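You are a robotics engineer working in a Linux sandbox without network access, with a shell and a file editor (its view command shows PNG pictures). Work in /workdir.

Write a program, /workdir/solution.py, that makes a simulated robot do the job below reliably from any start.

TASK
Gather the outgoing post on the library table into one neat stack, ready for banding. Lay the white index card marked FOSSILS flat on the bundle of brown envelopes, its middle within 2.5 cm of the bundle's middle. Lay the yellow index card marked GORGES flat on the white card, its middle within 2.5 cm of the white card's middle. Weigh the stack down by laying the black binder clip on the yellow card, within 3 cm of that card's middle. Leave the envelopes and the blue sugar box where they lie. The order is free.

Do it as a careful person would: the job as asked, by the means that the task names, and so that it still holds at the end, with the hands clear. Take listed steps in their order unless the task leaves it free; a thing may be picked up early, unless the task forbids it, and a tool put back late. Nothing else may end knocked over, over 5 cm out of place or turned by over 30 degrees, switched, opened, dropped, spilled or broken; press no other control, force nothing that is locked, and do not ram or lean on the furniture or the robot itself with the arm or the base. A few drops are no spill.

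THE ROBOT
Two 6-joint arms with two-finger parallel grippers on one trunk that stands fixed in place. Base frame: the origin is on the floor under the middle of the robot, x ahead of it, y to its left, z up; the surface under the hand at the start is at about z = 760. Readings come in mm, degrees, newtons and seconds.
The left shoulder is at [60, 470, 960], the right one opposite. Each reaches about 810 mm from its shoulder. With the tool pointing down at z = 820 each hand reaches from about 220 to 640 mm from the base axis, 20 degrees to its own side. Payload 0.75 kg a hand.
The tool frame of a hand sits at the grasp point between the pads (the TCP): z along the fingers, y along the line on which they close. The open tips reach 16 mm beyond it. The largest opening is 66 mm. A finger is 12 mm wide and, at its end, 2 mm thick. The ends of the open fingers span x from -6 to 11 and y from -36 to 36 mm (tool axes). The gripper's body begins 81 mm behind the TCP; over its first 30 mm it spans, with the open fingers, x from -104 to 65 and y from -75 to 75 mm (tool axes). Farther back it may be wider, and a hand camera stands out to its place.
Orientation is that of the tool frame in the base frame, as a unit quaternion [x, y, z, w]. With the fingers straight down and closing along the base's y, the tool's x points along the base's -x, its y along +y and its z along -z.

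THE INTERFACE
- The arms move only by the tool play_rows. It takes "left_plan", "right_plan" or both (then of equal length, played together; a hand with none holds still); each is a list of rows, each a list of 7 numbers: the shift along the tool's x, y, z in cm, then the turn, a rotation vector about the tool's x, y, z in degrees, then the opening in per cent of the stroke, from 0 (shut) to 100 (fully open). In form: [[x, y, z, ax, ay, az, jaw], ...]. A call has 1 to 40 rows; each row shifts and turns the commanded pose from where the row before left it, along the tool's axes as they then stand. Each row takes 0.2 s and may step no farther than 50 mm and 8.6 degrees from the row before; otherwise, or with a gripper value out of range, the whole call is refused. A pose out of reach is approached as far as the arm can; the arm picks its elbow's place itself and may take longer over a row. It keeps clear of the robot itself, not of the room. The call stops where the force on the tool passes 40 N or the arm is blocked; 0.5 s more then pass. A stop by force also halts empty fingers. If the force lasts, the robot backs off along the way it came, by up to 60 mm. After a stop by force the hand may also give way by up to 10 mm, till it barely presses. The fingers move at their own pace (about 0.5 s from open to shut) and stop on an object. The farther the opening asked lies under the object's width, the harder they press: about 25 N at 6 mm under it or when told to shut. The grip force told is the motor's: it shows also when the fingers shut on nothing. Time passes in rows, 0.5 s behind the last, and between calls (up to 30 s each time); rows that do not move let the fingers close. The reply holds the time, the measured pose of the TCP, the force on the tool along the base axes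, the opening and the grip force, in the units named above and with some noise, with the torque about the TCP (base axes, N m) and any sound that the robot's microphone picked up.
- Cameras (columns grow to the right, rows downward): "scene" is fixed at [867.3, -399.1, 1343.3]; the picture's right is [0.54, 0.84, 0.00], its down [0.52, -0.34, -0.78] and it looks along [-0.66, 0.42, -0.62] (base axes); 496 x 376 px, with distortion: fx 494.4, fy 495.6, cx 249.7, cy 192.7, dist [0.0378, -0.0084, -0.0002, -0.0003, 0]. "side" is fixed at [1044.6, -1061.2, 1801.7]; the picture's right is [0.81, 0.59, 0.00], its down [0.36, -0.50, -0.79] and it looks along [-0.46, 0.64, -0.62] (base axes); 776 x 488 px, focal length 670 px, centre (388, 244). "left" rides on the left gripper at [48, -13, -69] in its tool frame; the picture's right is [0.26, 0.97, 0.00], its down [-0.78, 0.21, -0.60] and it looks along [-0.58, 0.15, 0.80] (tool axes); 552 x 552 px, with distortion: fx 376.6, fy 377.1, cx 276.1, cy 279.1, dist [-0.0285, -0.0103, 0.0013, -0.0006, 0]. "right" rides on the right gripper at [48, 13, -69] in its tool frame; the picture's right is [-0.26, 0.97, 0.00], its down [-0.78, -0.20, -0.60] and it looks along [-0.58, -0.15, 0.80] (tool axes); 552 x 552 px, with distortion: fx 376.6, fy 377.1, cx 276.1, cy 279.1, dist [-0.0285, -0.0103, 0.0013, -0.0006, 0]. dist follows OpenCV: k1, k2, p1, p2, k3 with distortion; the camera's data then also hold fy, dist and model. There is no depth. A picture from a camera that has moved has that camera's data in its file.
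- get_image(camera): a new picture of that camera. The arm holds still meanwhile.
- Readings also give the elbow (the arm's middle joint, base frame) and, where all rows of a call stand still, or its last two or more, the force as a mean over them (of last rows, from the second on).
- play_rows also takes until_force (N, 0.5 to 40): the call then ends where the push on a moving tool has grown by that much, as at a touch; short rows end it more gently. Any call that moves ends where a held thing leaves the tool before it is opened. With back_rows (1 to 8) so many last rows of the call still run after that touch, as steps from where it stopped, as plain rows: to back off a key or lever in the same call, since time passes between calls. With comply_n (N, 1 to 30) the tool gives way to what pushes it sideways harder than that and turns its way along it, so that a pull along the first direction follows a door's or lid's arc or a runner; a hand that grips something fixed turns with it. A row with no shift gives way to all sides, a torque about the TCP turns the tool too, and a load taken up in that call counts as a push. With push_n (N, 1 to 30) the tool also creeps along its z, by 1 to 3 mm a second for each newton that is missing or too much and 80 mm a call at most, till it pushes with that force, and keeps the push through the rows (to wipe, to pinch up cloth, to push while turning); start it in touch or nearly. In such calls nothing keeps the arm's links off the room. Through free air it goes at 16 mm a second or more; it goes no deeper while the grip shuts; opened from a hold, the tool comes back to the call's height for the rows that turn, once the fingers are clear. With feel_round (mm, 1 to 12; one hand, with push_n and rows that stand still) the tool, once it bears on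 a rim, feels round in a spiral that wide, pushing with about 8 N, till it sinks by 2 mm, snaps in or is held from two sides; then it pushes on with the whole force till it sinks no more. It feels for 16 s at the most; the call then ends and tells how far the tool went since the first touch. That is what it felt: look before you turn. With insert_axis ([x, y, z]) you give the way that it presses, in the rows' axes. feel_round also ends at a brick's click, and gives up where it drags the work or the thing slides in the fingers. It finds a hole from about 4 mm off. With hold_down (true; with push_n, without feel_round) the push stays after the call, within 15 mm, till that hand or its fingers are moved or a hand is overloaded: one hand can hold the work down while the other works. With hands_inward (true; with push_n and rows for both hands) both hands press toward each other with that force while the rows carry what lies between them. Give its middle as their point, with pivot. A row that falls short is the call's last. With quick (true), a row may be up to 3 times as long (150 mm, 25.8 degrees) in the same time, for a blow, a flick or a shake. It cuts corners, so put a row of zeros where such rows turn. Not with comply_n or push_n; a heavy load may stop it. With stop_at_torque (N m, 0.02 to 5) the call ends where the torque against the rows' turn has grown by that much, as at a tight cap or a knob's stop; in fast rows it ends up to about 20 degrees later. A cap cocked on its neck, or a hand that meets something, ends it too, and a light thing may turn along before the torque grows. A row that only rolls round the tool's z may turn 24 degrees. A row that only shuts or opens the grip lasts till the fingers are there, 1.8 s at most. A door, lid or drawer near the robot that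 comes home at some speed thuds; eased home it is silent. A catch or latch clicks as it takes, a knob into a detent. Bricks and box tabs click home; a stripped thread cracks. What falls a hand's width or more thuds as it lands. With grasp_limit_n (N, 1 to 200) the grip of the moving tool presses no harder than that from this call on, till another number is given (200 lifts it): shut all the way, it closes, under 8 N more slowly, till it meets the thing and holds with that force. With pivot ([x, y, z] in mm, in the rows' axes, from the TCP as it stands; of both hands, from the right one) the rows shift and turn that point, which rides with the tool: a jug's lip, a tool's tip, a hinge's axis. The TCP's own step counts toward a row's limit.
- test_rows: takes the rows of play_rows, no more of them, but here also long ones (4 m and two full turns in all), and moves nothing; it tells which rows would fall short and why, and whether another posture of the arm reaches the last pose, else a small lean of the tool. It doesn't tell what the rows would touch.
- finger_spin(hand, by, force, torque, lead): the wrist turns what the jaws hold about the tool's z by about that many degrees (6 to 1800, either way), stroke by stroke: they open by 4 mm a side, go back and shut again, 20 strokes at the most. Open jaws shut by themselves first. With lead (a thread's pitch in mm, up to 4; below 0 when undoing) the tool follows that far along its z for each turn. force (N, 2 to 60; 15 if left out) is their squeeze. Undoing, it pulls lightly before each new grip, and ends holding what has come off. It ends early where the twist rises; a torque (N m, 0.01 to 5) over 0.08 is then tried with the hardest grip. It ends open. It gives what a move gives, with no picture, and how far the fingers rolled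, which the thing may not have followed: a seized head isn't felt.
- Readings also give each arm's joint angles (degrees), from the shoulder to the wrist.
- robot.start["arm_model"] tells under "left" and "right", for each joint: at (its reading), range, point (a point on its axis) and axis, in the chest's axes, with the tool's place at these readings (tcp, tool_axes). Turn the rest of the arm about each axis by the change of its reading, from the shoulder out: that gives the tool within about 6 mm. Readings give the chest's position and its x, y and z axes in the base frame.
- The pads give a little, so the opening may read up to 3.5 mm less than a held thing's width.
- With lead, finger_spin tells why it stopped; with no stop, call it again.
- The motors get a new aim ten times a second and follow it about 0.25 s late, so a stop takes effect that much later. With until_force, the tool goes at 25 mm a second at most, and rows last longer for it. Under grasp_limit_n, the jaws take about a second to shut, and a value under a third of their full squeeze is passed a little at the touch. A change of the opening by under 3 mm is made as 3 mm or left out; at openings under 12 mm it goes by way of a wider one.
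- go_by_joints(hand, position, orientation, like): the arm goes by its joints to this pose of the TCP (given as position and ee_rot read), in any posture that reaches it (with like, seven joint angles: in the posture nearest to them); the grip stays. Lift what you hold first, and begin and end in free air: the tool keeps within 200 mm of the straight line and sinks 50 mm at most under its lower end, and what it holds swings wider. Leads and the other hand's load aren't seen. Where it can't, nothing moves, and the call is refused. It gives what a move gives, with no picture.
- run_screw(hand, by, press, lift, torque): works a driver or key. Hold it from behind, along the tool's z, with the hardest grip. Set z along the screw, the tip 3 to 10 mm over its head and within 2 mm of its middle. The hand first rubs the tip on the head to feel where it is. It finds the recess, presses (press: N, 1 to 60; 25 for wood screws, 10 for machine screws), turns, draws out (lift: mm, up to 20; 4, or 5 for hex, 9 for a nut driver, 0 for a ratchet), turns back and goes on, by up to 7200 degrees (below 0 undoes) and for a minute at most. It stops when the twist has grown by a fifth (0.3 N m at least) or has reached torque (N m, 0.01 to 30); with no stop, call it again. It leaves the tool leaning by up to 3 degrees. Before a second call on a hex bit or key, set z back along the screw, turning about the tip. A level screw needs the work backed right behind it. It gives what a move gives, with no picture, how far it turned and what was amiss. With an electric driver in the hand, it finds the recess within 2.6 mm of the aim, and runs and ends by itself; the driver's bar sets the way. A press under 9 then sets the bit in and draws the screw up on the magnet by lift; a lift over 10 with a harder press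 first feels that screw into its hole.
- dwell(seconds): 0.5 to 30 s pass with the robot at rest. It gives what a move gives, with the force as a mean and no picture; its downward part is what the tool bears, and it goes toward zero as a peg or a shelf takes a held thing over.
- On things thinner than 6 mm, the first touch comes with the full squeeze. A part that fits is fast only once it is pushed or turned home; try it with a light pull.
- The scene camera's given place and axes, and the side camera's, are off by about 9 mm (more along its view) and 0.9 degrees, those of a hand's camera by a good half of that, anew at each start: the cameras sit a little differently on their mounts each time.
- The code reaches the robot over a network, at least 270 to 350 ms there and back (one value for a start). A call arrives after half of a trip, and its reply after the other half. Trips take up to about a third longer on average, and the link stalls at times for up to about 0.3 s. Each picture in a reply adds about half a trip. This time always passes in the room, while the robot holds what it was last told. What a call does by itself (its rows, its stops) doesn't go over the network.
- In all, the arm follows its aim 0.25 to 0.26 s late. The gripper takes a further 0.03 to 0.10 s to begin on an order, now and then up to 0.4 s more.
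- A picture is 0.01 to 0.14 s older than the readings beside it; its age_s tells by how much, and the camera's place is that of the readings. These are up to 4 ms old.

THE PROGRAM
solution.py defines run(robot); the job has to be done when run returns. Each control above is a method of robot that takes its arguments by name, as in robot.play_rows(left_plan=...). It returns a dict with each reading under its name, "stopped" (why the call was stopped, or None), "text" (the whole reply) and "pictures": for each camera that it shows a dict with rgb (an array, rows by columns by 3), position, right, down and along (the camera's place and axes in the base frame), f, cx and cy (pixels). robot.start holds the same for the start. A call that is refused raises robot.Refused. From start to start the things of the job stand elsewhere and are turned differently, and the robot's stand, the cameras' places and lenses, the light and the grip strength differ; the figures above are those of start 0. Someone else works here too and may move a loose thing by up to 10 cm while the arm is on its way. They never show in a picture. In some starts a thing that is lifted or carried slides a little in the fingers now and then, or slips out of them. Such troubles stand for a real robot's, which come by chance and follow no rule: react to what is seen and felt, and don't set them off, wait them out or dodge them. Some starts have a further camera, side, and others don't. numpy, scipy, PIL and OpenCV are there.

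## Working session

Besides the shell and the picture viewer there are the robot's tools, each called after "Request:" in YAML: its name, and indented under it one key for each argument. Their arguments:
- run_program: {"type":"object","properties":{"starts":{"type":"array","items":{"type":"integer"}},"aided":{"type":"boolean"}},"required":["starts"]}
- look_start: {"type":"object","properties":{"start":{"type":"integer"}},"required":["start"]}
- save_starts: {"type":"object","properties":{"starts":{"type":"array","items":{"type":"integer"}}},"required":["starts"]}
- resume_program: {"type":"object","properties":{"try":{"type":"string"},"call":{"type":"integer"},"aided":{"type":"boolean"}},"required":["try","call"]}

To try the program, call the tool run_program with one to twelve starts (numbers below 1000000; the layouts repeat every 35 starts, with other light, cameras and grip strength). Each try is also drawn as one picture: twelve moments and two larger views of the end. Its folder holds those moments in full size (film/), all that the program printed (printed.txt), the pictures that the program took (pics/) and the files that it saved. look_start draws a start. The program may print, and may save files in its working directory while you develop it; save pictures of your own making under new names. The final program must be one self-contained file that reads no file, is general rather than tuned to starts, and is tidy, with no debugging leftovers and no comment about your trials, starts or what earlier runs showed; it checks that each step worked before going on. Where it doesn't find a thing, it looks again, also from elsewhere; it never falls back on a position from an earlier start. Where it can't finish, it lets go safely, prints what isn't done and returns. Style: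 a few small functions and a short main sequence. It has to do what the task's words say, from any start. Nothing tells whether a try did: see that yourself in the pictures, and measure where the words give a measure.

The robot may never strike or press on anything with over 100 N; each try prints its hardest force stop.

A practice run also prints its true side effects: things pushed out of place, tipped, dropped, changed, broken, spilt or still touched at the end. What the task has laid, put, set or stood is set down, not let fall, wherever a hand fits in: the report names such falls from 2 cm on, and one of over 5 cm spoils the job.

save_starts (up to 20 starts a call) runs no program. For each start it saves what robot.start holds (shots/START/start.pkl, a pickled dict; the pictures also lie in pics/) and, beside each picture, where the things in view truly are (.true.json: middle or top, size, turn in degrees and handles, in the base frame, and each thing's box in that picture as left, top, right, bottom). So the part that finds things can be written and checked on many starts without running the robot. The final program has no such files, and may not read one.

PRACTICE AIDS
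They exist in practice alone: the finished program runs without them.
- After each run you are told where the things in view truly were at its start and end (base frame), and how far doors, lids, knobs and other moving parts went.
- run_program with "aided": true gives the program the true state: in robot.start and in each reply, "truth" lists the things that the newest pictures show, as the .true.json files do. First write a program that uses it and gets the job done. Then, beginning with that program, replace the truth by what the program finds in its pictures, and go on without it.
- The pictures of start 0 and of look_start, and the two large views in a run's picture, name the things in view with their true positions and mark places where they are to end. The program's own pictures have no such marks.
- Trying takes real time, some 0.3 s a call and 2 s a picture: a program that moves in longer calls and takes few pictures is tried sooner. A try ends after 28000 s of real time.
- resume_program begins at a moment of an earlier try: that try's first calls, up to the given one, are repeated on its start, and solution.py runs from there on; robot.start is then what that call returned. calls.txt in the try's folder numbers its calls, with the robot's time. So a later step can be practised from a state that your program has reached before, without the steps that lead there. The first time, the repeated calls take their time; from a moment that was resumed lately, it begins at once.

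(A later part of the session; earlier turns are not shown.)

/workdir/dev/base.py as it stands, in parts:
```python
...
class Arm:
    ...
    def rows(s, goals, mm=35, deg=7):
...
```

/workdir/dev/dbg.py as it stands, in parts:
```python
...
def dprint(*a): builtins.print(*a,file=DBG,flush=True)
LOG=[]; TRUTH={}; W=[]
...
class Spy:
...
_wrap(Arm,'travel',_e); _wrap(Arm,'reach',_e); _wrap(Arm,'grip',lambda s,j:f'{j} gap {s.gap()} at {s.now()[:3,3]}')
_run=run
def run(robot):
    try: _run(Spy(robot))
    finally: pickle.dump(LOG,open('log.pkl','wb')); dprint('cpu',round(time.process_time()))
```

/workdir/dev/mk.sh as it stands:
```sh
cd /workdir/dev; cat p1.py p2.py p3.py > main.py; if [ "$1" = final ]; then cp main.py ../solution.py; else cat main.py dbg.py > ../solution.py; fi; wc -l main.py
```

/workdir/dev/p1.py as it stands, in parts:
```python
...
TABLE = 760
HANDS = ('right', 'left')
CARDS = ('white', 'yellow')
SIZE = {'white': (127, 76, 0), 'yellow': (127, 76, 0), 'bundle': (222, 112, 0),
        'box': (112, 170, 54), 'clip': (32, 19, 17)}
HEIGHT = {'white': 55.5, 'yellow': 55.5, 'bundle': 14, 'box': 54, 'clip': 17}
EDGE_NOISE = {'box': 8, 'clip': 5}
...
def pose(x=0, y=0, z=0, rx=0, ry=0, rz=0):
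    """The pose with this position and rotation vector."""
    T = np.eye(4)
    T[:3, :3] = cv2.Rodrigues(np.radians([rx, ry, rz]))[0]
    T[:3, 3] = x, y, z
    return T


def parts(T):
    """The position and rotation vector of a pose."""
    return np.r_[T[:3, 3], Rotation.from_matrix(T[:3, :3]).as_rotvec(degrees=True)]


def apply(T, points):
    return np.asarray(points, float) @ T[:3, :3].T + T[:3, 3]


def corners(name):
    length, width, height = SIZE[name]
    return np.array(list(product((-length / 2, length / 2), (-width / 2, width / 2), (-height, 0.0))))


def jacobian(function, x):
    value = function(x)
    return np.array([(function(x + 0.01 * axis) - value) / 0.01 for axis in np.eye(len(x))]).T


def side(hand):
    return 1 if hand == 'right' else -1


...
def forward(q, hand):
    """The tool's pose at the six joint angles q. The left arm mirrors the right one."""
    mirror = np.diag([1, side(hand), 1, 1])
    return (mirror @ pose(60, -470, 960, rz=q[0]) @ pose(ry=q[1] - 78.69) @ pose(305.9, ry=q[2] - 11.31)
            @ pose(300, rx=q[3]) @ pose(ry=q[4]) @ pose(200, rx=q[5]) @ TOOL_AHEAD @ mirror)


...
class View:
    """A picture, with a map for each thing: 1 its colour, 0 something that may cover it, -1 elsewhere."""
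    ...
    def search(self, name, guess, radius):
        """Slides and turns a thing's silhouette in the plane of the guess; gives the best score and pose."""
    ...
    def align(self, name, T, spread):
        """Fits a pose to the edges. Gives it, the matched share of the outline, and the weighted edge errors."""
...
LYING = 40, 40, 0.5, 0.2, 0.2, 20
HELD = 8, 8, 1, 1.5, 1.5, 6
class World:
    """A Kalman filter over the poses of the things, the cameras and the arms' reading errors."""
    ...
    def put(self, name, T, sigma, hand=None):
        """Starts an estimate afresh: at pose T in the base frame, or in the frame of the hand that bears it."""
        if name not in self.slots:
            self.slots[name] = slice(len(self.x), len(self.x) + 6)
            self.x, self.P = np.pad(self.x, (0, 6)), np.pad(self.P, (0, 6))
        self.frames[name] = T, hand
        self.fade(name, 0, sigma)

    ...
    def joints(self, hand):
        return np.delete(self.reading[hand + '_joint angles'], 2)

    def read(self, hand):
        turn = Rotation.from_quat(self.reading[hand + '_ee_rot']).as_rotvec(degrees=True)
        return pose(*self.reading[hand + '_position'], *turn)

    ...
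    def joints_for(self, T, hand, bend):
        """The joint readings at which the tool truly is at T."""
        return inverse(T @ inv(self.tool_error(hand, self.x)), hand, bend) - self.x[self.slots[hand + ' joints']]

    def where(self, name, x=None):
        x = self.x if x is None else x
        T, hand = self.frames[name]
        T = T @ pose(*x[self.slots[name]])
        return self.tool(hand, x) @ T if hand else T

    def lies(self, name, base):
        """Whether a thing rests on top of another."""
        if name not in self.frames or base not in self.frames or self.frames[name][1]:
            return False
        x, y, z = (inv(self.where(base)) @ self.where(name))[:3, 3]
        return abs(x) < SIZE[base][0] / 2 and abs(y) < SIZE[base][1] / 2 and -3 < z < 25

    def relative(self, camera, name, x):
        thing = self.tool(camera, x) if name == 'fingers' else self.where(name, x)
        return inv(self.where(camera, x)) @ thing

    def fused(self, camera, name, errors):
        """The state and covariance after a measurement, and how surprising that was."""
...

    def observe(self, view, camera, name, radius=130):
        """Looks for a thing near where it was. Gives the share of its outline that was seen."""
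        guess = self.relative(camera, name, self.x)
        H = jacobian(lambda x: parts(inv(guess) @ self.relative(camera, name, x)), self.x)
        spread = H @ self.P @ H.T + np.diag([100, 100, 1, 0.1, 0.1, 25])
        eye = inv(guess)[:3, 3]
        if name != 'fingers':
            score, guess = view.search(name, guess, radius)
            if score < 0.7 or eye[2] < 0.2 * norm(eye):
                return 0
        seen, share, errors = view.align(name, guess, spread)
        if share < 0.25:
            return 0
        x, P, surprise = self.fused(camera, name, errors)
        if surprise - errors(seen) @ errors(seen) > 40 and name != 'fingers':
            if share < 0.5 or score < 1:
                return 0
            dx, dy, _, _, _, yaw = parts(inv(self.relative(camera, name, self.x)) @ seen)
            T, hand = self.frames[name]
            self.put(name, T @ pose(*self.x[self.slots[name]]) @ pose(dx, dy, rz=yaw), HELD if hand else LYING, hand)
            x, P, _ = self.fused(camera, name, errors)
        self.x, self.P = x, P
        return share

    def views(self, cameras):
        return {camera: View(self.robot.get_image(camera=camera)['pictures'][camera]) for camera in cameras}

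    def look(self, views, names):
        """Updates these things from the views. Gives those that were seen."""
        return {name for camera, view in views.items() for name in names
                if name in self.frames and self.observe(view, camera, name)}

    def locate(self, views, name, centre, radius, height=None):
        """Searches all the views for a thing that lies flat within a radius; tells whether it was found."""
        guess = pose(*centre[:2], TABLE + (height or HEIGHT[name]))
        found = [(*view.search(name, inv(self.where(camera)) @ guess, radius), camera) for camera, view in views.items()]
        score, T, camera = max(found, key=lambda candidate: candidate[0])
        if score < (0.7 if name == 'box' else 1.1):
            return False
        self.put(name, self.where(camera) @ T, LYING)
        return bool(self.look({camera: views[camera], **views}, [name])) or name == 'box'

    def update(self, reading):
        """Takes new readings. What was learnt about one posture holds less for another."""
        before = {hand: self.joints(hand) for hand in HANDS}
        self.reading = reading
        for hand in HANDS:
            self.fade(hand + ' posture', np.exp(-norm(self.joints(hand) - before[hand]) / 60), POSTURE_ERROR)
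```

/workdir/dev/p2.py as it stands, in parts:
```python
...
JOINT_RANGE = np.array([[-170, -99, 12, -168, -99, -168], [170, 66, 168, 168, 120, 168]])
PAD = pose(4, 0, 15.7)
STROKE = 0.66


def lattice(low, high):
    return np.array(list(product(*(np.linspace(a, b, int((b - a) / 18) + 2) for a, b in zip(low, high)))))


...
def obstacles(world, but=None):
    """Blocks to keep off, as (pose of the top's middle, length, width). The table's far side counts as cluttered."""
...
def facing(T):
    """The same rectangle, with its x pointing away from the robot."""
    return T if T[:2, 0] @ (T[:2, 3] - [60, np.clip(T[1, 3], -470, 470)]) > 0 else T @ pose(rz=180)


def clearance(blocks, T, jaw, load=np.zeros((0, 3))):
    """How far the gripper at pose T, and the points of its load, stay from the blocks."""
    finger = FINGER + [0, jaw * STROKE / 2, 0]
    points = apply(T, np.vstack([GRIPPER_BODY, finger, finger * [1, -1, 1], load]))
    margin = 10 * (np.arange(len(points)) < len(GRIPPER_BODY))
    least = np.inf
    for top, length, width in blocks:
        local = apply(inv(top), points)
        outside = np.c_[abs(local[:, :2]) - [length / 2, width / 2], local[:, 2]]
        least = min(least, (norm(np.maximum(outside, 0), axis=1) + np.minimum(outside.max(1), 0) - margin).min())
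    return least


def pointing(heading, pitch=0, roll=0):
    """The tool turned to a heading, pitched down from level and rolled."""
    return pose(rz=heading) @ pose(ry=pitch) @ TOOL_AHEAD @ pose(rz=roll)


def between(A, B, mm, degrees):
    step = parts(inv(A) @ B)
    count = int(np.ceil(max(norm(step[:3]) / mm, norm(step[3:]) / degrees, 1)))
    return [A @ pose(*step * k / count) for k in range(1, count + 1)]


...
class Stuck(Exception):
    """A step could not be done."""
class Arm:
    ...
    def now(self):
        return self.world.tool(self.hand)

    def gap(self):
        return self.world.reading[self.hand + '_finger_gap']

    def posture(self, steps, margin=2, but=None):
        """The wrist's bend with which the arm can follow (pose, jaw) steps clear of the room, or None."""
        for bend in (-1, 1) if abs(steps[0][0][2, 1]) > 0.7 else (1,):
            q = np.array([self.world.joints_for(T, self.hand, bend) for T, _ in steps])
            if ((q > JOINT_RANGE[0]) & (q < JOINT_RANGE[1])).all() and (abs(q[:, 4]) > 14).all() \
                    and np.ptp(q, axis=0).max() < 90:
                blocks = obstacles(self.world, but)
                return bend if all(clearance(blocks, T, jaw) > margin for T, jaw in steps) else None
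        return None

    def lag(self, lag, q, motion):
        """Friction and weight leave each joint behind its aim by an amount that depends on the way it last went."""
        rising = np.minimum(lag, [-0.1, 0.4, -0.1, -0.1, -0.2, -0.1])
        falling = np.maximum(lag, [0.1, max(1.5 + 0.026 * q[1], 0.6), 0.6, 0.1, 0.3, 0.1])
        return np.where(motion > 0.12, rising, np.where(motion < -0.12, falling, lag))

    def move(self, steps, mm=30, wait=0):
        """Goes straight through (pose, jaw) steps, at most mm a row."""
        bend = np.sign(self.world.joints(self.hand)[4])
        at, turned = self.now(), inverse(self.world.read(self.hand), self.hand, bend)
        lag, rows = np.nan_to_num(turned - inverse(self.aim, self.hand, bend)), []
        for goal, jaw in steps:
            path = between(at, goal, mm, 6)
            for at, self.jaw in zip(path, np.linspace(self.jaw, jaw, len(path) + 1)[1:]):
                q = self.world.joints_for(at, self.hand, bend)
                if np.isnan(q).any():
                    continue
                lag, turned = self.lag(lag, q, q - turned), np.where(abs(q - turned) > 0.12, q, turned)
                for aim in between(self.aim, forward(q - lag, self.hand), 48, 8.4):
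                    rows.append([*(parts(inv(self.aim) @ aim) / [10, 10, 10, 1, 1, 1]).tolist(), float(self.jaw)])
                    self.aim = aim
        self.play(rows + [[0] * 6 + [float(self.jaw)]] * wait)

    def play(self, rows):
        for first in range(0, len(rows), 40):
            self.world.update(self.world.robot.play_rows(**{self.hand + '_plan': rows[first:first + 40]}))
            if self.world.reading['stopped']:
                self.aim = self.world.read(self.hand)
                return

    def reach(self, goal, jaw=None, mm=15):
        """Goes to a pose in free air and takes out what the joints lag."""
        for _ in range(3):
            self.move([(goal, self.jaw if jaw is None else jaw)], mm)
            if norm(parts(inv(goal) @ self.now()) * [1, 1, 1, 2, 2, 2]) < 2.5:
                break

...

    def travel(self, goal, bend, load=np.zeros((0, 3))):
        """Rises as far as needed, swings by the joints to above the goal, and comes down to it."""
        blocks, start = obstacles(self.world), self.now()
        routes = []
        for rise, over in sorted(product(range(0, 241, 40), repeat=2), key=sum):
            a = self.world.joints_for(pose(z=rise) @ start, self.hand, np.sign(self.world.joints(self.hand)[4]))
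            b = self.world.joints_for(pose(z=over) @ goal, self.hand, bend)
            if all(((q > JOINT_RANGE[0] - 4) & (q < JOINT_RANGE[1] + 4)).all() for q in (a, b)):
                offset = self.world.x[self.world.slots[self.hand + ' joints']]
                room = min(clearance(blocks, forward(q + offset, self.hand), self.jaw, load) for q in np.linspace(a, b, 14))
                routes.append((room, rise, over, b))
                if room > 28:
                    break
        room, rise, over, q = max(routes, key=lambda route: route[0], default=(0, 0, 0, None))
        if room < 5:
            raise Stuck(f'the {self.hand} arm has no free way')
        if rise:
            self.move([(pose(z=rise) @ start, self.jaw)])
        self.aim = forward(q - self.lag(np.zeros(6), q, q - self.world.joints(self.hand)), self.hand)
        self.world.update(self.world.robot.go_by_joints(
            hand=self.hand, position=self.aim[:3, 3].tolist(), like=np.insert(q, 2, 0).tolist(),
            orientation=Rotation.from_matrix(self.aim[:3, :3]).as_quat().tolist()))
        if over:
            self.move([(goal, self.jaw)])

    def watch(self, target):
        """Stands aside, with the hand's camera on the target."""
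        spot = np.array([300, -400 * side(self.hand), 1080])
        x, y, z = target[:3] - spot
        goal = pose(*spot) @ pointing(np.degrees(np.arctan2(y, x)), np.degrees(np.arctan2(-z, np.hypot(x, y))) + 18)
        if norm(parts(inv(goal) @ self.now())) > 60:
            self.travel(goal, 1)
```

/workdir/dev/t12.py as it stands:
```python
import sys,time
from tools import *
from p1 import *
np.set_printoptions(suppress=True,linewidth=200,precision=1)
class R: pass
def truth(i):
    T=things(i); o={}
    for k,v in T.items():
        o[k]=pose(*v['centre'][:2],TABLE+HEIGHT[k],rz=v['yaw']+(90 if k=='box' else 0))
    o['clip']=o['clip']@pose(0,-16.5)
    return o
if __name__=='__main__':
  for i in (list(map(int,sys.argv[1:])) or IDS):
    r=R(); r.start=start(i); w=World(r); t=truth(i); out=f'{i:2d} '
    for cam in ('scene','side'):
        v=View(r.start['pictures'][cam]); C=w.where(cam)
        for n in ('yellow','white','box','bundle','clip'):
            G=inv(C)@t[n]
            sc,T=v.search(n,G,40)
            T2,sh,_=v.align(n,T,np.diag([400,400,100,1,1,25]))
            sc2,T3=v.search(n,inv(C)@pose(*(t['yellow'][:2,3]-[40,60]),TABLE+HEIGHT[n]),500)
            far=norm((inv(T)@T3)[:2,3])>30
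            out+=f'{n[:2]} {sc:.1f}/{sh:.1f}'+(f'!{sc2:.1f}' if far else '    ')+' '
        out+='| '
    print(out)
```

View /tmp/a.png

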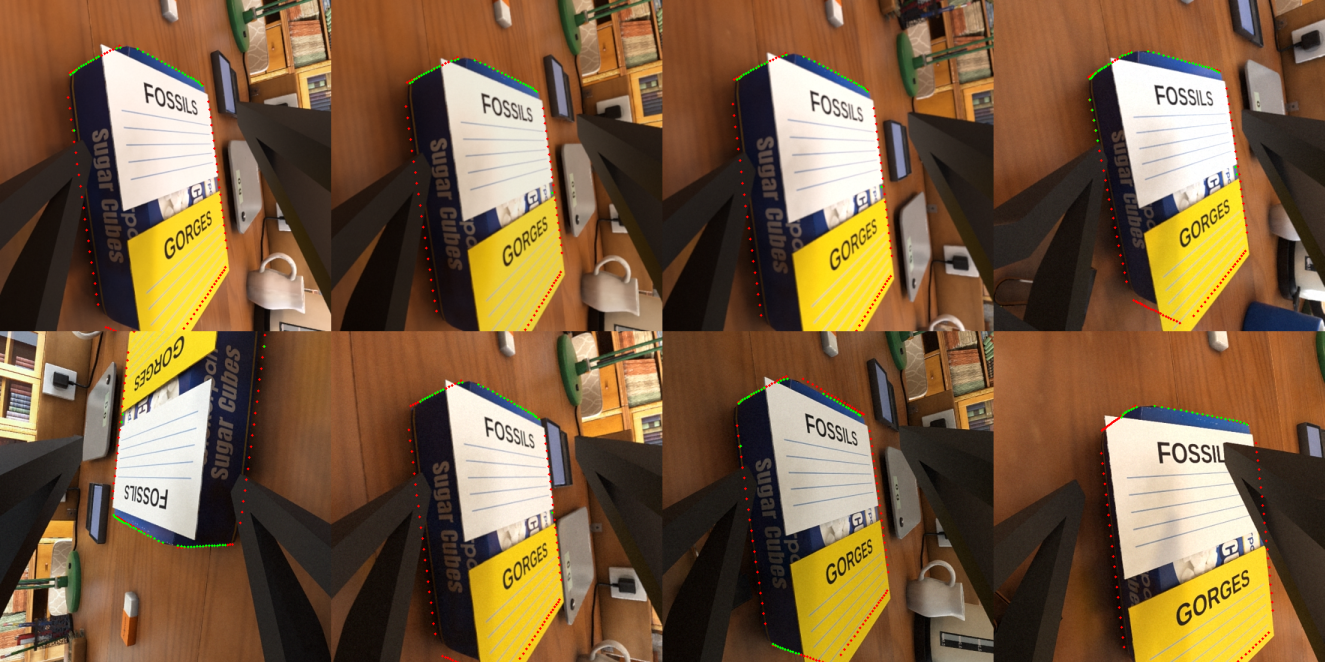

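```bash
cd /workdir/dev; export OMP_NUM_THREADS=1 OPENBLAS_NUM_THREADS=1
python3 - <<'EOF'
s=open('p1.py').read()
a=s.index("    def observe(self, view"); b=s.index("    def views(self")
s=s[:a]+'''    def doubt(self, name, shift=np.eye(4)):
        """Allows that a thing has slid since it was last seen."""
        T, hand = self.frames[name]
        self.put(name, T @ pose(*self.x[self.slots[name]]) @ shift, HELD if hand else LYING, hand)

    def observe(self, view, camera, name, radius=130):
        """Looks for a thing near where it was. Gives the share of its outline that was seen."""
        guess = self.relative(camera, name, self.x)
        H = jacobian(lambda x: parts(inv(guess) @ self.relative(camera, name, x)), self.x)
        spread = H @ self.P @ H.T + np.diag([100, 100, 1, 0.1, 0.1, 25])
        eye = inv(guess)[:3, 3]
        score, start = view.search(name, guess, radius) if name != 'fingers' else (1, guess)
        if name != 'fingers' and eye[2] < 0.2 * norm(eye) or name != 'box' and score < 0.7:
            return 0
        seen, share, errors = view.align(name, guess if name == 'box' and score < 1 else start, spread)
        if share < (0.15 if name == 'box' else 0.25):
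            return 0
        x, P, surprise = self.fused(camera, name, errors)
        if surprise - errors(seen) @ errors(seen) > 40 and name != 'fingers':
            if share < 0.5 or score < 1:
                return 0
            dx, dy, _, _, _, yaw = parts(inv(guess) @ seen)
            self.doubt(name, pose(dx, dy, rz=yaw))
            x, P, _ = self.fused(camera, name, errors)
        self.x, self.P = x, P
        return share

'''+s[b:]
a=s.index("    def locate(self"); b=s.index("    def update(self")
s=s[:a]+'''    def support(self, name, T):
        """The height of the top on which a thing would lie at T."""
        below = [base for base in {'white': ['box', 'bundle'], 'yellow': ['box', 'bundle'], 'clip': ['box', 'bundle']}.get(name, [])
                 if base in self.frames and (abs((inv(self.where(base)) @ T)[:2, 3]) < np.array(SIZE[base][:2]) / 2).all()]
        return max([TABLE] + [TABLE + HEIGHT[base] for base in below])

    def locate(self, views, name, centre, radius, floors=(TABLE,)):
        """Searches all the views for a thing that lies flat on one of these floors; tells whether it was found."""
        found = []
        for (camera, view), floor in product(views.items(), floors):
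            score, T = view.search(name, inv(self.where(camera)) @ pose(*centre[:2], floor + HEIGHT[name]), radius)
            T = self.where(camera) @ T
            if len(floors) == 1 or self.support(name, T) == floor:
                found.append((score, camera, T))
        score, camera, T = max(found, key=lambda candidate: candidate[0], default=(0, None, None))
        if score < (0.7 if name == 'box' else 1.1):
            return False
        self.put(name, T, LYING)
        return bool(self.look({camera: views[camera], **views}, [name]))

'''+s[b:]
s=s.replace("HEIGHT = {'white': 55.5, 'yellow': 55.5,","HEIGHT = {'white': 1.5, 'yellow': 1.5,")
open('p1.py','w').write(s)

s=open('p2.py').read()
s=s.replace("def clearance(blocks, T, jaw, load=np.zeros((0, 3))):","def clearance(blocks, T, jaw, load=NO_LOAD):")
s=s.replace("STROKE = 0.66\n","STROKE = 0.66\nNO_LOAD = np.zeros((0, 3))\n")
a=s.index("    def posture(self"); b=s.index("    def lag(self")
s=s[:a]+'''    def bend(self):
        return np.sign(self.world.joints(self.hand)[4])

    def can(self, steps, bend, blocks, margin=2, load=NO_LOAD):
        """Whether the arm can go straight through (pose, jaw) steps, clear of its limits and of the blocks."""
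        path = steps[:1] + [(T, jaw) for (A, _), (B, jaw) in zip(steps, steps[1:]) for T in between(A, B, 40, 12)]
        last = self.world.joints_for(path[-1][0], self.hand, bend)
        for T, _ in path[::-1]:
            q = self.world.joints_for(T, self.hand, bend)
            if not (all(JOINT_RANGE[0] < q) and all(q < JOINT_RANGE[1]) and abs(q[4]) > 14 and all(abs(q - last) < 40)):
                return False
            last = q
        return all(clearance(blocks, T, jaw, load) > margin for T, jaw in path)

'''+s[b:]
s=s.replace("        bend = np.sign(self.world.joints(self.hand)[4])\n","        bend = self.bend()\n")
s=s.replace("""                self.aim = self.world.read(self.hand)
                return
""","""                self.aim = self.world.read(self.hand)
                raise Stuck(self.world.reading['stopped'])
""")
s=s.replace("def travel(self, goal, bend, load=np.zeros((0, 3))):","def travel(self, goal, bend):")
s=s.replace("self.hand, np.sign(self.world.joints(self.hand)[4]))","self.hand, self.bend())").replace("self.jaw, load) for q","self.jaw) for q")
s=s.replace("""        self.aim = forward(q - self.lag(np.zeros(6), q, q - self.world.joints(self.hand)), self.hand)
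        self.world.update(self.world.robot.go_by_joints(
            hand=self.hand, position=self.aim[:3, 3].tolist(), like=np.insert(q, 2, 0).tolist(),
            orientation=Rotation.from_matrix(self.aim[:3, :3]).as_quat().tolist()))
""","""        aim = forward(q - self.lag(np.zeros(6), q, q - self.world.joints(self.hand)), self.hand)
        self.note(aim, self.world.robot.go_by_joints(
            hand=self.hand, position=aim[:3, 3].tolist(), like=np.insert(q, 2, 0).tolist(),
            orientation=Rotation.from_matrix(aim[:3, :3]).as_quat().tolist()))
""")
a=s.index("    def play(self"); b=s.index("    def reach(self")
s=s[:a]+'''    def play(self, rows):
        for first in range(0, len(rows), 40):
            self.note(self.aim, self.world.robot.play_rows(**{self.hand + '_plan': rows[first:first + 40]}))

    def note(self, aim, reply):
        self.world.update(reply)
        self.aim = self.world.read(self.hand) if reply['stopped'] else aim
        if reply['stopped']:
            raise Stuck(reply['stopped'])

'''+s[b:]
open('p2.py','w').write(s)
EOF
cat > p3.py <<'EOF'


# ---------------------------------------------------------------- cards

def up(z, T):
    return pose(z=z) @ T


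def card_grip(hand, skew, aside, depth):
    """The shut tool in a card's frame, holding the card's near end by its faces."""
    flip = side(hand)
    return pose(depth - 63.5, flip * aside, -0.75) @ pointing(flip * skew, 0, flip * 90) @ inv(PAD)


def under_card(card, grip, rise, tilt, jaw, bank=0):
    """The step at which the lower fingertip props a card up by 'rise' degrees about its far edge."""
    flip = np.sign(grip[2, 1])
    tip = pose(63.5, ry=rise) @ pose(-63.5) @ grip @ PAD
    turn = pose(ry=tilt) @ pose(rx=-flip * bank) @ grip
    turn[:3, 3] = tip[:3, 3]
    return card @ turn @ inv(PAD) @ pose(y=flip * jaw * STROKE / 2), jaw


def scoop_steps(card, grip, tilt):
    """Look, get ready, go under the overhang, raise it, shut, lift."""
    bank = max(0, 30 * abs(grip[1, 2]) - 12)
    under = under_card(card, grip, -10, tilt, 100, bank)[0]
    ready = card @ pose(-27, -18 * grip[1, 2], 10) @ inv(card) @ under
    raised = under_card(card, grip, 1, (tilt + 22) / 2, 100, bank / 2)[0]
    shut = under_card(card @ pose(2), grip, 22, 22, 0)[0]
    return [(up(50, ready @ pose(z=-25)), 100), (ready, 100), (under, 100), (raised, 100), (shut, 100), (shut, 0), (up(28, shut), 0)]


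def lay_steps(card, grip, tilt):
    """Hover, put the far edge down, lower the near end on the opening jaws, draw the finger out, leave."""
    lowering = (tilt, tilt, 0), (0.6 * tilt, tilt + 5, 55), (5.5, tilt + 10, 100)
    steps = [under_card(card, grip, *step) for step in lowering]
    out = pose(*-24 * card[:3, 0]) @ steps[-1][0]
    return [(up(65, steps[0][0]), 0)] + steps + [(out, 100), (up(30, out @ pose(z=-40)), 100)]


def lay_pose(world, base, turn):
    return world.where(base) @ pose(z=2, rz=turn) @ pose(-7)


def plan_lay(arm, start, bend, grip, base, turns, blocks):
    """The first of the turns, with a tilt, at which a card can be carried from the start and laid on its base."""
    load = apply(inv(grip), lattice(*corners('white')[[0, -1]]))
    for turn, tilt in product(turns, (30, 45)):
        steps = lay_steps(lay_pose(arm.world, base, turn), grip, tilt)
        if arm.can([(start, 0), steps[0]], bend, blocks, 4, load) and arm.can(steps, bend, blocks):
            return turn, tilt
    return None


def overhang(world, name):
    """How far a card's near end juts out over the box."""
    near = apply(inv(facing(world.where('box'))) @ facing(world.where(name)), [-63.5, 0, 0])
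    return -near[0] - SIZE['box'][0] / 2


def plan_card(arms, name, base):
    """The arm and the way with which a card can be taken and then laid most squarely on its base."""
    world = arms[0].world
    blocks, card, takes = obstacles(world, name), facing(world.where(name)), []
    for arm, skew, aside, bend in product(arms, range(20, 56, 5), (0, 14), (-1, 1)):
        grip = card_grip(arm.hand, skew, aside, 16)
        tilt = next((tilt for tilt in (24, 34, 44) if arm.can(scoop_steps(card, grip, tilt), bend, blocks, -3)), None)
        if tilt:
            takes.append((15 * (arm.hand == 'left') + abs(skew - 34) / 3 + aside / 5 + tilt / 2, arm, skew, aside, tilt, bend))
    for (_, arm, skew, aside, tilt, bend), askew in sorted(product(takes, range(-90, 90, 10)), key=lambda o: o[0][0] + abs(o[1]) / 2):
        grip = card_grip(arm.hand, skew, aside, 16)
        if plan_lay(arm, scoop_steps(card, grip, tilt)[-1][0], bend, grip, base, (askew, askew + 180), blocks):
            return arm, skew, aside, tilt, bend
    raise Stuck(f'no arm can take the {name} card and lay it')


def take_card(world, arms, name, base):
    """Scoops a card off the box by its overhanging end. Gives the arm that holds it."""
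    arm, skew, aside, tilt, bend = plan_card(arms, name, base)
    other(arms, arm).watch(world.where('bundle')[:3, 3])
    planned = facing(world.where(name))
    arm.travel(scoop_steps(planned, card_grip(arm.hand, skew, aside, 16), tilt)[0][0], bend)
    for step in (1, 2):
        seen = world.look(world.views([arm.hand]), ['yellow', 'white', 'box', 'bundle'])
        card = facing(world.where(name))
        if name not in seen or norm(parts(inv(planned) @ card)) > 25:
            raise Stuck(f'the {name} card is not where it was')
        grip = card_grip(arm.hand, skew, aside, np.clip(overhang(world, name) - 4.5, 10, 22))
        steps = scoop_steps(card, grip, tilt)
        arm.reach(steps[step][0], mm=10)
    arm.move(steps[3:6], 14)
    world.put(name, inv(grip), HELD, arm.hand)
    arm.move(steps[6:], 10)
    if arm.gap() < 0.3:
        raise Stuck(f'the fingers missed the {name} card')
    return arm


def lay_card(world, arms, arm, name, base):
    """Carries the held card over its base, corrects by sight and lays it there."""
    turns = sorted(range(-180, 180, 10), key=lambda turn: abs((turn + 90) % 180 - 90))
    cameras, settled = world.fixed + [other(arms, arm).hand], 0
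    for _ in range(6):
        grip = inv(world.where(name)) @ arm.now()
        if not settled:
            plan = plan_lay(arm, arm.now(), arm.bend(), grip, base, turns, obstacles(world))
            if not plan:
                raise Stuck(f'the {name} card cannot be laid')
        card = lay_pose(world, base, plan[0])
        steps = lay_steps(card, grip, plan[1])
        arm.reach(up((65, 12, 0)[settled], steps[1][0]), mm=(25, 12, 8)[settled])
        if settled == 2:
            break
        world.doubt(name)
        world.look(world.views(cameras), dict.fromkeys(['bundle', base, name]))
        settled = settled + 1 if norm(parts(inv(card) @ lay_pose(world, base, plan[0]))) < 20 else 0
    arm.grip(15)
    world.put(name, card, LYING)
    arm.move(steps[2:5], 7)
    arm.move([steps[5], (up(40, steps[5][0]), 100)], 15)


# ---------------------------------------------------------------- clip

def clip_grip(flip, lean, rock):
    """The tool in the clip's frame: across the body's ends, leaning about the closing line and rocked across it."""
    return pose(z=-12 + abs(rock) / 6, rz=flip) @ pose(ry=rock) @ pose(rx=lean) @ pointing(90, 90) @ inv(PAD)


def approach(T, jaw):
    return [(T @ pose(z=-75), jaw), (T @ pose(z=-30), jaw), (T, jaw)]


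def clip_pose(world, turn):
    return pose(*world.where('yellow')[:2, 3], TABLE + HEIGHT['bundle'] + 3 + HEIGHT['clip'], rz=turn)


def plan_set(arm, start, grip, blocks):
    """The least turn with which the clip can be carried from the start and set on the yellow card."""
    x, y = (start @ inv(grip))[:2, 0]
    for turn in np.degrees(np.arctan2(y, x)) + sorted(range(-165, 180, 15), key=abs):
        down = clip_pose(arm.world, turn) @ grip
        if arm.can([(start, 50), (up(65, down), 50), (down, 70), (down @ pose(z=-75), 70)], 1, blocks, 0):
            return turn
    return None


def plan_clip(arms):
    world = arms[0].world
    blocks, clip = obstacles(world), world.where('clip')
    options = product(arms, (0, 180), range(-45, 46, 15), (0, -8, 8, -14, 14), (100, 75, 64), (7, 2))
    for arm, flip, lean, rock, jaw, margin in sorted(options, key=lambda o: abs(o[2]) + 4 * abs(o[3]) - o[4] + 20 * (o[0].hand == 'left') - 12 * o[5]):
        grip, held = clip_grip(flip, lean, rock), clip_grip(flip, lean, 0)
        if arm.can(approach(clip @ grip, jaw), 1, blocks, margin) and plan_set(arm, up(80, clip @ grip), held, blocks) is not None:
            return arm, grip, held, jaw
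    raise Stuck('no arm can take the clip and set it down')


def take_clip(world, arms):
    arm, grip, held, jaw = plan_clip(arms)
    other(arms, arm).watch(world.where('bundle')[:3, 3])
    planned = world.where('clip')
    arm.travel(approach(planned @ grip, jaw)[0][0], 1)
    for step in (1, 2):
        world.doubt('clip')
        seen = world.look(world.views([arm.hand]), ['bundle', 'box', 'clip'])
        if 'clip' not in seen or norm(parts(inv(planned) @ world.where('clip'))) > 20:
            raise Stuck('the clip is not where it was')
        arm.reach(*approach(world.where('clip') @ grip, jaw)[step], mm=10)
    arm.grip(0)
    world.put('clip', inv(held), HELD, arm.hand)
    arm.move([(up(80, arm.now()), 0)], 15)
    if not 26 < arm.gap() < 36:
        raise Stuck('the fingers missed the clip')
    return arm


def set_clip(world, arm):
    grip = inv(world.where('clip')) @ arm.now()
    turn = plan_set(arm, arm.now(), grip, obstacles(world))
    if turn is None:
        raise Stuck('the clip cannot be set down')
    arm.move([(up(65, clip_pose(world, turn) @ grip), 0)], 25)
    world.look(world.views(['scene', arm.hand]), ['bundle', 'yellow'])
    place = clip_pose(world, turn)
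    arm.reach(up(12, place @ grip))
    arm.move([(up(-2, place @ grip), 0)], 5)
    arm.grip(70)
    world.put('clip', place, LYING)
    arm.move([(arm.now() @ pose(z=-40), 70), (arm.now() @ pose(z=-100), 100)], 15)


# ---------------------------------------------------------------- the job

STACK = ('white', 'bundle', 25), ('yellow', 'white', 25), ('clip', 'yellow', 30)
FLOORS = TABLE, TABLE + HEIGHT['bundle'], TABLE + HEIGHT['box']


def other(arms, arm):
    return arms[1 - arms.index(arm)]


def placed(world, name, base, within):
    return world.lies(name, base) and norm((world.where(name) - world.where(base))[:2, 3]) < within


def let_go(arm):
    """Lowers what the hand holds onto whatever is below, opens the hand and draws it back."""
    world = arm.world
    for name in SIZE:
        if name in world.frames and world.frames[name][1] == arm.hand:
            if arm.gap() > 0.3:
                load = apply(inv(arm.now()) @ world.where(name), corners(name))
                arm.move([(up(-clearance(obstacles(world), arm.now(), 100, load), arm.now()), 0)], 10)
            arm.grip(100)
            world.put(name, pose(*world.where(name)[:2, 3], TABLE), LYING)
    arm.move([(up(50, arm.now() @ pose(z=-40)), 100)])


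def survey(world, name):
    views = world.views(world.fixed + list(HANDS))
    seen = world.look(views, ['bundle', 'box', *CARDS, 'clip'])
    if name not in seen:
        centre = (facing(world.where('box')) @ pose(-130, -50))[:3, 3]
        world.locate(views, name, centre, 250 if name == 'clip' else 400, FLOORS)


def run(robot):
    world = World(robot)
    arms = [Arm(world, hand) for hand in HANDS]
    views = {camera: View(picture) for camera, picture in robot.start['pictures'].items()}
    for hand in HANDS:
        world.observe(views[hand], hand, 'fingers')
    world.locate(views, 'yellow', (400, -200), 900, FLOORS[2:])
    for name, radius, floor in (('white', 200, 2), ('bundle', 450, 0), ('box', 120, 0)):
        world.locate(views, name, world.where('yellow')[:3, 3], radius, FLOORS[floor:floor + 1])
    for name, base, within in STACK:
        for _ in range(3):
            try:
                if name == 'clip':
                    set_clip(world, take_clip(world, arms))
                elif world.lies(name, 'box'):
                    lay_card(world, arms, take_card(world, arms, name, base), name, base)
            except (Stuck, robot.Refused) as trouble:
                print(trouble)
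                for arm in arms:
                    let_go(arm)
            survey(world, name)
            if placed(world, name, base, within):
                break
        else:
            print('Not done:', name)
            return
        if name == 'yellow':
            survey(world, 'clip')
EOF
sed -i "s/o\[k\]=pose(\*v\['centre'\]\[:2\],TABLE+HEIGHT\[k\],/o[k]=pose(*v['centre'][:2],TABLE+HEIGHT[k]+54*(k in CARDS),/" t12.py
cat > t15.py <<'EOF'
import sys,time
from tools import *
exec(open('p1.py').read()+open('p2.py').read()+open('p3.py').read())
np.set_printoptions(suppress=True,linewidth=200,precision=1)
from t12 import truth,R
def one(i):
    r=R(); r.start=start(i); w=World(r); t=truth(i); t0=time.time()
    for k,T in t.items(): w.put(k,T,LYING)
    arms=[Arm(w,h) for h in HANDS]; out=f'{i:2d} '
    turns = sorted(range(-180, 180, 10), key=lambda turn: abs((turn + 90) % 180 - 90))
    try:
        for n,b in (('white','bundle'),('yellow','white')):
            a,skew,aside,tilt,bend=plan_card(arms,n,b); g=card_grip(a.hand,skew,aside,16); S=scoop_steps(facing(w.where(n)),g,tilt)[-1][0]
            turn,t2=plan_lay(a,S,bend,g,b,turns,obstacles(w,n))
            T=lay_steps(lay_pose(w,b,turn),g,t2)[1][0]
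            out+=f'{a.hand[0]} s{skew} a{aside} t{tilt} b{bend} turn {turn} t{t2} head {np.degrees(np.arctan2(T[1,2],T[0,2])):.0f} | '
            w.put(n,lay_pose(w,b,turn),LYING)
        a,g,h,j=plan_clip(arms); out+=f'{a.hand[0]} z{g[:3,2]} {j} {clearance(obstacles(w)[1:],w.where("clip")@g,j):.0f}'
    except Stuck as e: out+=str(e)
    return out+f' {time.time()-t0:.0f}s'
if __name__=='__main__':
    from multiprocessing import Pool
    for o in Pool(os.cpu_count()).map(one,list(map(int,sys.argv[1:])) or range(35)): print(o)
EOF
nproc; time python3 t15.py
```

```text
1
 0 r s35 a0 t24 b-1 turn -180 t30 head -49 | r s35 a0 t24 b-1 turn 0 t30 head -49 | r z[ 0.  0. -1.] 100 24 1s
 1 r s35 a0 t24 b-1 turn 0 t30 head 25 | r s35 a0 t24 b-1 turn 0 t30 head 25 | r z[ 0.  0. -1.] 100 37 1s
 2 r s35 a0 t24 b-1 turn 0 t45 head 37 | r s25 a14 t24 b-1 turn 0 t45 head 25 | r z[ 0.  0. -1.] 100 15 1s
 3 r s35 a0 t24 b1 turn -180 t45 head -58 | r s40 a0 t24 b1 turn 0 t45 head -53 | r z[ 0.   0.3 -1. ] 75 8 1s
 4 r s20 a14 t24 b-1 turn -180 t45 head -18 | r s20 a0 t24 b-1 turn 160 t30 head 138 | r z[ 0.1  0.  -1. ] 100 11 3s
 5 r s40 a0 t24 b-1 turn -180 t30 head 52 | r s35 a0 t24 b-1 turn 0 t30 head 47 | r z[ 0.  0. -1.] 100 44 1s
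 6 r s35 a0 t24 b-1 turn 0 t30 head 106 | r s35 a0 t24 b-1 turn 0 t30 head 106 | r z[ 0.  0. -1.] 100 24 1s
 7 l s45 a0 t24 b1 turn 0 t30 head -114 | r s20 a14 t24 b-1 turn -10 t45 head -48 | r z[ 0.  0. -1.] 100 15 2s
 8 r s35 a0 t24 b-1 turn 30 t45 head 59 | r s35 a0 t24 b-1 turn 0 t45 head 59 | r z[ 0.  0. -1.] 100 33 2s
 9 r s35 a0 t24 b-1 turn 0 t30 head 24 | r s35 a0 t24 b-1 turn 0 t30 head 24 | r z[ 0.  0. -1.] 100 125 0s
10 r s35 a0 t24 b-1 turn -180 t30 head 57 | r s35 a0 t24 b-1 turn 0 t30 head 57 | r z[ 0.  -0.3 -1. ] 100 25 1s
11 r s35 a0 t24 b-1 turn -180 t30 head 94 | r s35 a0 t24 b-1 turn 0 t30 head 94 | r z[ 0.  0. -1.] 100 18 1s
12 l s25 a0 t24 b-1 turn 170 t30 head -71 | l s35 a0 t24 b-1 turn 0 t30 head -82 | r z[-0. -0. -1.] 75 8 3s
13 r s50 a0 t24 b-1 turn -170 t30 head 72 | r s50 a0 t24 b-1 turn 0 t45 head 77 | r z[ 0.2  0.  -1. ] 64 5 2s
14 r s35 a0 t24 b-1 turn 0 t30 head 44 | r s35 a0 t24 b-1 turn 0 t30 head 44 | r z[ 0.   0.3 -1. ] 100 13 1s
15 r s35 a0 t24 b-1 turn 0 t30 head 1 | r s35 a0 t24 b-1 turn 0 t30 head 1 | r z[-0. -0. -1.] 100 12 1s
16 r s35 a0 t24 b-1 turn -180 t30 head 10 | r s35 a0 t24 b-1 turn 0 t30 head 10 | r z[ 0.   0.3 -1. ] 100 55 1s
17 r s35 a0 t24 b1 turn 0 t45 head -54 | r s35 a0 t24 b1 turn 0 t45 head -54 | l z[-0.  -0.5 -0.9] 100 29 1s
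18 r s40 a0 t24 b-1 turn -180 t45 head 62 | r s45 a0 t24 b-1 turn 0 t45 head 67 | r z[ 0.  0. -1.] 100 19 1s
19 r s25 a14 t34 b-1 turn -180 t45 head -3 | r s20 a14 t34 b-1 turn -10 t45 head -19 | r z[ 0.  0. -1.] 100 23 3s
20 r s35 a0 t24 b-1 turn -180 t30 head 40 | r s35 a0 t24 b-1 turn 0 t30 head 40 | r z[ 0.  0. -1.] 100 20 1s
21 r s35 a0 t24 b-1 turn 0 t30 head 94 | r s35 a0 t24 b-1 turn 0 t30 head 94 | l z[-0.1  0.3 -1. ] 64 10 1s
22 r s40 a0 t24 b1 turn -170 t45 head -53 | r s45 a0 t24 b-1 turn 0 t45 head -48 | r z[ 0.  0. -1.] 100 24 1s
23 r s35 a0 t24 b-1 turn -130 t30 head 75 | r s40 a0 t24 b-1 turn 0 t30 head 80 | r z[ 0.  -0.3 -1. ] 100 18 5s
24 r s35 a0 t24 b-1 turn -180 t30 head 76 | r s35 a0 t24 b-1 turn 0 t30 head 76 | r z[ 0.  0. -1.] 100 18 1s
25 r s35 a14 t44 b-1 turn -180 t30 head 98 | r s35 a0 t44 b-1 turn 0 t30 head 98 | r z[ 0.  0. -1.] 100 8 1s
26 r s35 a0 t24 b-1 turn 0 t30 head -0 | r s35 a0 t24 b-1 turn 0 t30 head -0 | r z[ 0.  0. -1.] 100 29 1s
27 r s35 a0 t24 b-1 turn -180 t30 head 122 | r s35 a0 t24 b-1 turn 0 t30 head 122 | r z[ 0.  0. -1.] 100 18 1s
28 r s20 a14 t24 b-1 turn -20 t30 head 137 | r s25 a14 t24 b-1 turn 0 t45 head 147 | r z[ 0.   0.3 -1. ] 100 19 3s
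29 r s35 a0 t24 b-1 turn 0 t30 head 32 | r s35 a0 t24 b-1 turn 0 t30 head 32 | r z[ 0.  0. -1.] 100 23 1s
30 r s35 a0 t24 b-1 turn -180 t30 head 30 | r s35 a0 t24 b-1 turn 0 t30 head 30 | r z[ 0.  0. -1.] 100 50 1s
31 r s45 a0 t24 b-1 turn 0 t45 head 72 | r s50 a0 t24 b-1 turn 0 t45 head 76 | r z[ 0.  0. -1.] 100 18 1s
32 l s30 a0 t24 b-1 turn -180 t30 head -76 | r s20 a0 t24 b-1 turn 160 t30 head 141 | r z[ 0.1  0.  -1. ] 100 33 4s
33 r s35 a0 t24 b-1 turn 0 t30 head 54 | r s35 a0 t24 b-1 turn 0 t30 head 54 | r z[ 0.  0. -1.] 100 37 1s
34 r s35 a0 t24 b-1 turn -180 t30 head -2 | r s35 a0 t24 b-1 turn 0 t30 head -2 | r z[ 0.1 -0.3 -1. ] 75 28 1s
real	0m26.653s
user	0m46.062s
sys	0m0.118s
```

```bash
cd /workdir/dev; export OMP_NUM_THREADS=1 OPENBLAS_NUM_THREADS=1
python3 - <<'EOF'
s=open('dbg.py').read()
s=s.replace("_run=run\n","""TN={'white':'index card','yellow':'index card','clip':'binder clip','bundle':'bundle of envelopes','box':'sugar box'}
def true_of(world,name):
    for _,_,r in LOG[::-1]:
        c=[t for t in r.get('truth') or [] if t['name']==TN[name]]
        if c: return min(c,key=lambda t:norm(np.array(t['centre'])-world.where(name)[:3,3]))
def _held(world,arm,name,tag):
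    t=true_of(world,name)
    if t: dprint(f'  HELD {tag} {name} gap {arm.gap()} true-est', apply(inv(world.where(name)),t['centre']), 'pad in est card', (inv(world.where(name))@arm.now()@PAD)[:3,3], 'pad-true', apply(inv(world.where(name)),(arm.now()@PAD)[:3,3])-apply(inv(world.where(name)),t['centre']))
def _fn(name,after):
    g=globals()[name]
    def f(*a,**k):
        dprint('>',name,*[x for x in a if isinstance(x,str)]); r=g(*a,**k); after(r,*a); return r
    globals()[name]=f
_fn('take_card',lambda r,w,arms,n,b:_held(w,r,n,'taken'))
_fn('take_clip',lambda r,w,arms:_held(w,r,'clip','taken'))
_fn('plan_card',lambda r,arms,n,b:dprint('  PLAN',r[0].hand,r[1:],'overhang %.1f'%overhang(arms[0].world,n)))
_fn('plan_clip',lambda r,arms:dprint('  PLAN',r[0].hand,r[1][:3,2],r[3]))
for _n in ('lay_card','set_clip','let_go','survey'): _fn(_n,lambda *a:None)
_grip=Arm.grip
def grip(s,j):
    for n in CARDS:
        if j==15 and s.world.frames[n][1]==s.hand: _held(s.world,s,n,'laying')
    _grip(s,j)
Arm.grip=grip
_print=print
def print(*a): dprint('PRINT',*a); _print(*a)
_run=run
""")
s=s.replace("""    try: _run(Spy(robot))
""","""    try: _run(Spy(robot))
    except Exception:
        import traceback; dprint(traceback.format_exc()); _print('CRASH')
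""")
open('dbg.py','w').write(s)
EOF
sh mk.sh
```

```text
771 main.py
```

Request:
run_program:
  starts: [0,3,9,25]
  aided: true

```text
start 0: the program ran to its end; ended at 122 s after 79 calls; force stops 0; side effects: none; picture: runs/011_start0/film.png
truly, at the start (base frame, mm): index card middle [470.0, 71.0, 815.0], turned 0.0 degrees; bundle of envelopes middle [390.0, -209.0, 767.0], turned 92.0 degrees; index card middle [470.0, -19.0, 815.0], turned 0.0 degrees; binder clip middle [294.0, 8.0, 768.0], turned 76.0 degrees; sugar box middle [483.0, 36.0, 787.0], turned -90.0 degrees; eraser middle [580.0, 256.0, 766.0], turned -90.0 degrees; mug middle [640.0, -360.0, 807.0], turned -70.0 degrees; teaspoon middle [540.0, -470.0, 767.0], turned -85.0 degrees; kitchen scale tare button middle [744.0, -65.0, 779.0], slid to -0.0 (shut 0.0, open 2.0)
truly, at the end (base frame, mm): index card middle [393.0, -212.0, 775.0], turned -88.0 degrees; bundle of envelopes middle [390.0, -209.0, 767.0], turned 92.0 degrees; index card middle [393.0, -210.0, 778.0], turned -88.0 degrees; binder clip middle [379.0, -203.0, 787.0], turned 77.0 degrees; sugar box middle [483.0, 36.0, 787.0], turned -90.0 degrees; mug middle [640.0, -360.0, 807.0], turned -70.0 degrees; teaspoon middle [540.0, -470.0, 767.0], turned -85.0 degrees; kitchen scale tare button middle [744.0, -65.0, 779.0], slid to -0.0 (shut 0.0, open 2.0); milk jug middle [800.0, -210.0, 810.0], turned 90.0 degrees; kettle switch middle [767.0, -381.0, 798.0], turned to 0.0 degrees (shut 0.0, open 14.0); mug middle [690.0, -500.0, 807.0], turned -120.0 degrees; eraser middle [580.0, 256.0, 766.0], turned -90.0 degrees
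truly, parts that move: kitchen scale tare button slides from 0 (shut) to 2 (open) mm: -0 at the start, -0 to -0 on the way, -0 at the end; kettle switch turns from 0 (shut) to 14 (open) degrees: 0 at the start, 0 to 0 on the way, 0 at the end

start 3: the program ran to its end; ended at 121 s after 78 calls; force stops 0; side effects: none; picture: runs/011_start3/film.png
truly, at the start (base frame, mm): index card middle [420.0, 186.0, 815.0], turned 0.0 degrees; bundle of envelopes middle [452.0, -146.0, 767.0], turned 77.0 degrees; index card middle [420.0, 96.0, 815.0], turned 0.0 degrees; binder clip middle [388.0, 30.0, 768.0], turned -80.0 degrees; eraser middle [530.0, 371.0, 766.0], turned -90.0 degrees; sugar box middle [433.0, 151.0, 787.0], turned -90.0 degrees; book middle [570.0, 560.0, 775.0], turned 38.0 degrees; ink pad middle [750.0, 180.0, 768.0], turned -90.0 degrees; mug middle [590.0, -360.0, 807.0], turned -70.0 degrees; kitchen scale tare button middle [694.0, -65.0, 779.0], slid to -0.0 (shut 0.0, open 2.0); wax tin middle [510.0, 720.0, 770.0], turned -90.0 degrees
truly, at the end (base frame, mm): index card middle [450.0, -161.0, 775.0], turned -92.0 degrees; bundle of envelopes middle [452.0, -146.0, 767.0], turned 77.0 degrees; index card middle [452.0, -169.0, 778.0], turned -92.0 degrees; binder clip middle [466.0, -167.0, 787.0], turned -79.0 degrees; mug middle [590.0, -360.0, 807.0], turned -70.0 degrees; kitchen scale tare button middle [694.0, -65.0, 779.0], slid to -0.0 (shut 0.0, open 2.0); teaspoon middle [490.0, -470.0, 767.0], turned -85.0 degrees; sugar box middle [433.0, 151.0, 787.0], turned -90.0 degrees; milk jug middle [750.0, -210.0, 810.0], turned 90.0 degrees; kettle switch middle [717.0, -381.0, 798.0], turned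 to 0.0 degrees (shut 0.0, open 14.0); eraser middle [530.0, 371.0, 766.0], turned -90.0 degrees; mug middle [640.0, -500.0, 807.0], turned -120.0 degrees; book middle [570.0, 560.0, 775.0], turned 38.0 degrees; kitchen scale middle [780.0, -10.0, 769.0], turned -90.0 degrees
truly, parts that move: kitchen scale tare button slides from 0 (shut) to 2 (open) mm: -0 at the start, -0 to -0 on the way, -0 at the end; kettle switch turns from 0 (shut) to 14 (open) degrees: 0 at the start, 0 to 0 on the way, 0 at the end; kettle lid turns from 0 (shut) to 82 (open) degrees: -0 at the start, -0 to -0 on the way, -0 at the end

start 9: the program ran to its end; ended at 119 s after 75 calls; force stops 0; side effects: none; picture: runs/011_start9/film.png
truly, at the start (base frame, mm): index card middle [655.0, -662.0, 815.0], turned -45.0 degrees; bundle of envelopes middle [425.0, -811.0, 767.0], turned -15.0 degrees; index card middle [591.0, -726.0, 815.0], turned -45.0 degrees; binder clip middle [460.0, -513.0, 768.0], turned 159.0 degrees; teaspoon middle [226.0, -1103.0, 767.0], turned -130.0 degrees; mug middle [375.0, -1096.0, 807.0], turned -115.0 degrees; middle table drawer middle [397.0, -751.0, 653.0], slid to 0.0 (shut 0.0, open 281.0)
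truly, at the end (base frame, mm): index card middle [428.0, -813.0, 775.0], turned -15.0 degrees; bundle of envelopes middle [425.0, -811.0, 767.0], turned -15.0 degrees; index card middle [428.0, -812.0, 778.0], turned -19.0 degrees; binder clip middle [424.0, -828.0, 787.0], turned 159.0 degrees; middle table drawer middle [397.0, -751.0, 653.0], slid to 0.0 (shut 0.0, open 281.0); sugar box middle [639.0, -696.0, 787.0], turned -135.0 degrees; mug middle [375.0, -1096.0, 807.0], turned -115.0 degrees; kitchen scale tare button middle [657.0, -961.0, 779.0], slid to -0.0 (shut 0.0, open 2.0); milk jug middle [594.0, -1103.0, 810.0], turned 45.0 degrees; kitchen scale middle [757.0, -983.0, 769.0], turned -135.0 degrees; teaspoon middle [226.0, -1103.0, 767.0], turned -130.0 degrees; kettle switch middle [450.0, -1201.0, 798.0], turned to 0.0 degrees (shut 0.0, open 14.0); mug middle [311.0, -1230.0, 807.0], turned -165.0 degrees; ink pad middle [870.0, -827.0, 768.0], turned -135.0 degrees
truly, parts that move: middle table drawer slides from 0 (shut) to 281 (open) mm: 0 at the start, 0 to 0 on the way, 0 at the end; kitchen scale tare button slides from 0 (shut) to 2 (open) mm: -0 at the start, -0 to -0 on the way, -0 at the end; left table drawer slides from 0 (shut) to 281 (open) mm: 0 at the start, 0 to 0 on the way, 0 at the end; kettle switch turns from 0 (shut) to 14 (open) degrees: 0 at the start, 0 to 0 on the way, 0 at the end

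start 25: the program ran to its end; ended at 63 s after 43 calls; force stops 0; side effects: none; picture: runs/011_start25/film.png
truly, at the start (base frame, mm): index card middle [364.0, 95.0, 815.0], turned 0.0 degrees; bundle of envelopes middle [341.0, -177.0, 767.0], turned -121.0 degrees; index card middle [364.0, 5.0, 815.0], turned 0.0 degrees; binder clip middle [253.0, 42.0, 768.0], turned 36.0 degrees; sugar box middle [377.0, 60.0, 787.0], turned -90.0 degrees; mug middle [590.0, -410.0, 807.0], turned -70.0 degrees; eraser middle [474.0, 280.0, 766.0], turned -90.0 degrees; kitchen scale tare button middle [694.0, -115.0, 779.0], slid to -0.0 (shut 0.0, open 2.0); milk jug middle [750.0, -260.0, 810.0], turned 90.0 degrees; teaspoon middle [490.0, -520.0, 767.0], turned -85.0 degrees
truly, at the end (base frame, mm): index card middle [340.0, -179.0, 775.0], turned 59.0 degrees; bundle of envelopes middle [341.0, -177.0, 767.0], turned -121.0 degrees; index card middle [364.0, 5.0, 815.0], turned 0.0 degrees; binder clip middle [253.0, 42.0, 768.0], turned 36.0 degrees; mug middle [590.0, -410.0, 807.0], turned -70.0 degrees; teaspoon middle [490.0, -520.0, 767.0], turned -85.0 degrees
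truly, parts that move: kitchen scale tare button slides from 0 (shut) to 2 (open) mm: -0 at the start, -0 to -0 on the way, -0 at the end
no arm can take the yellow card and lay it
no arm can take the yellow card and lay it
no arm can take the yellow card and lay it
Not done: yellow
```

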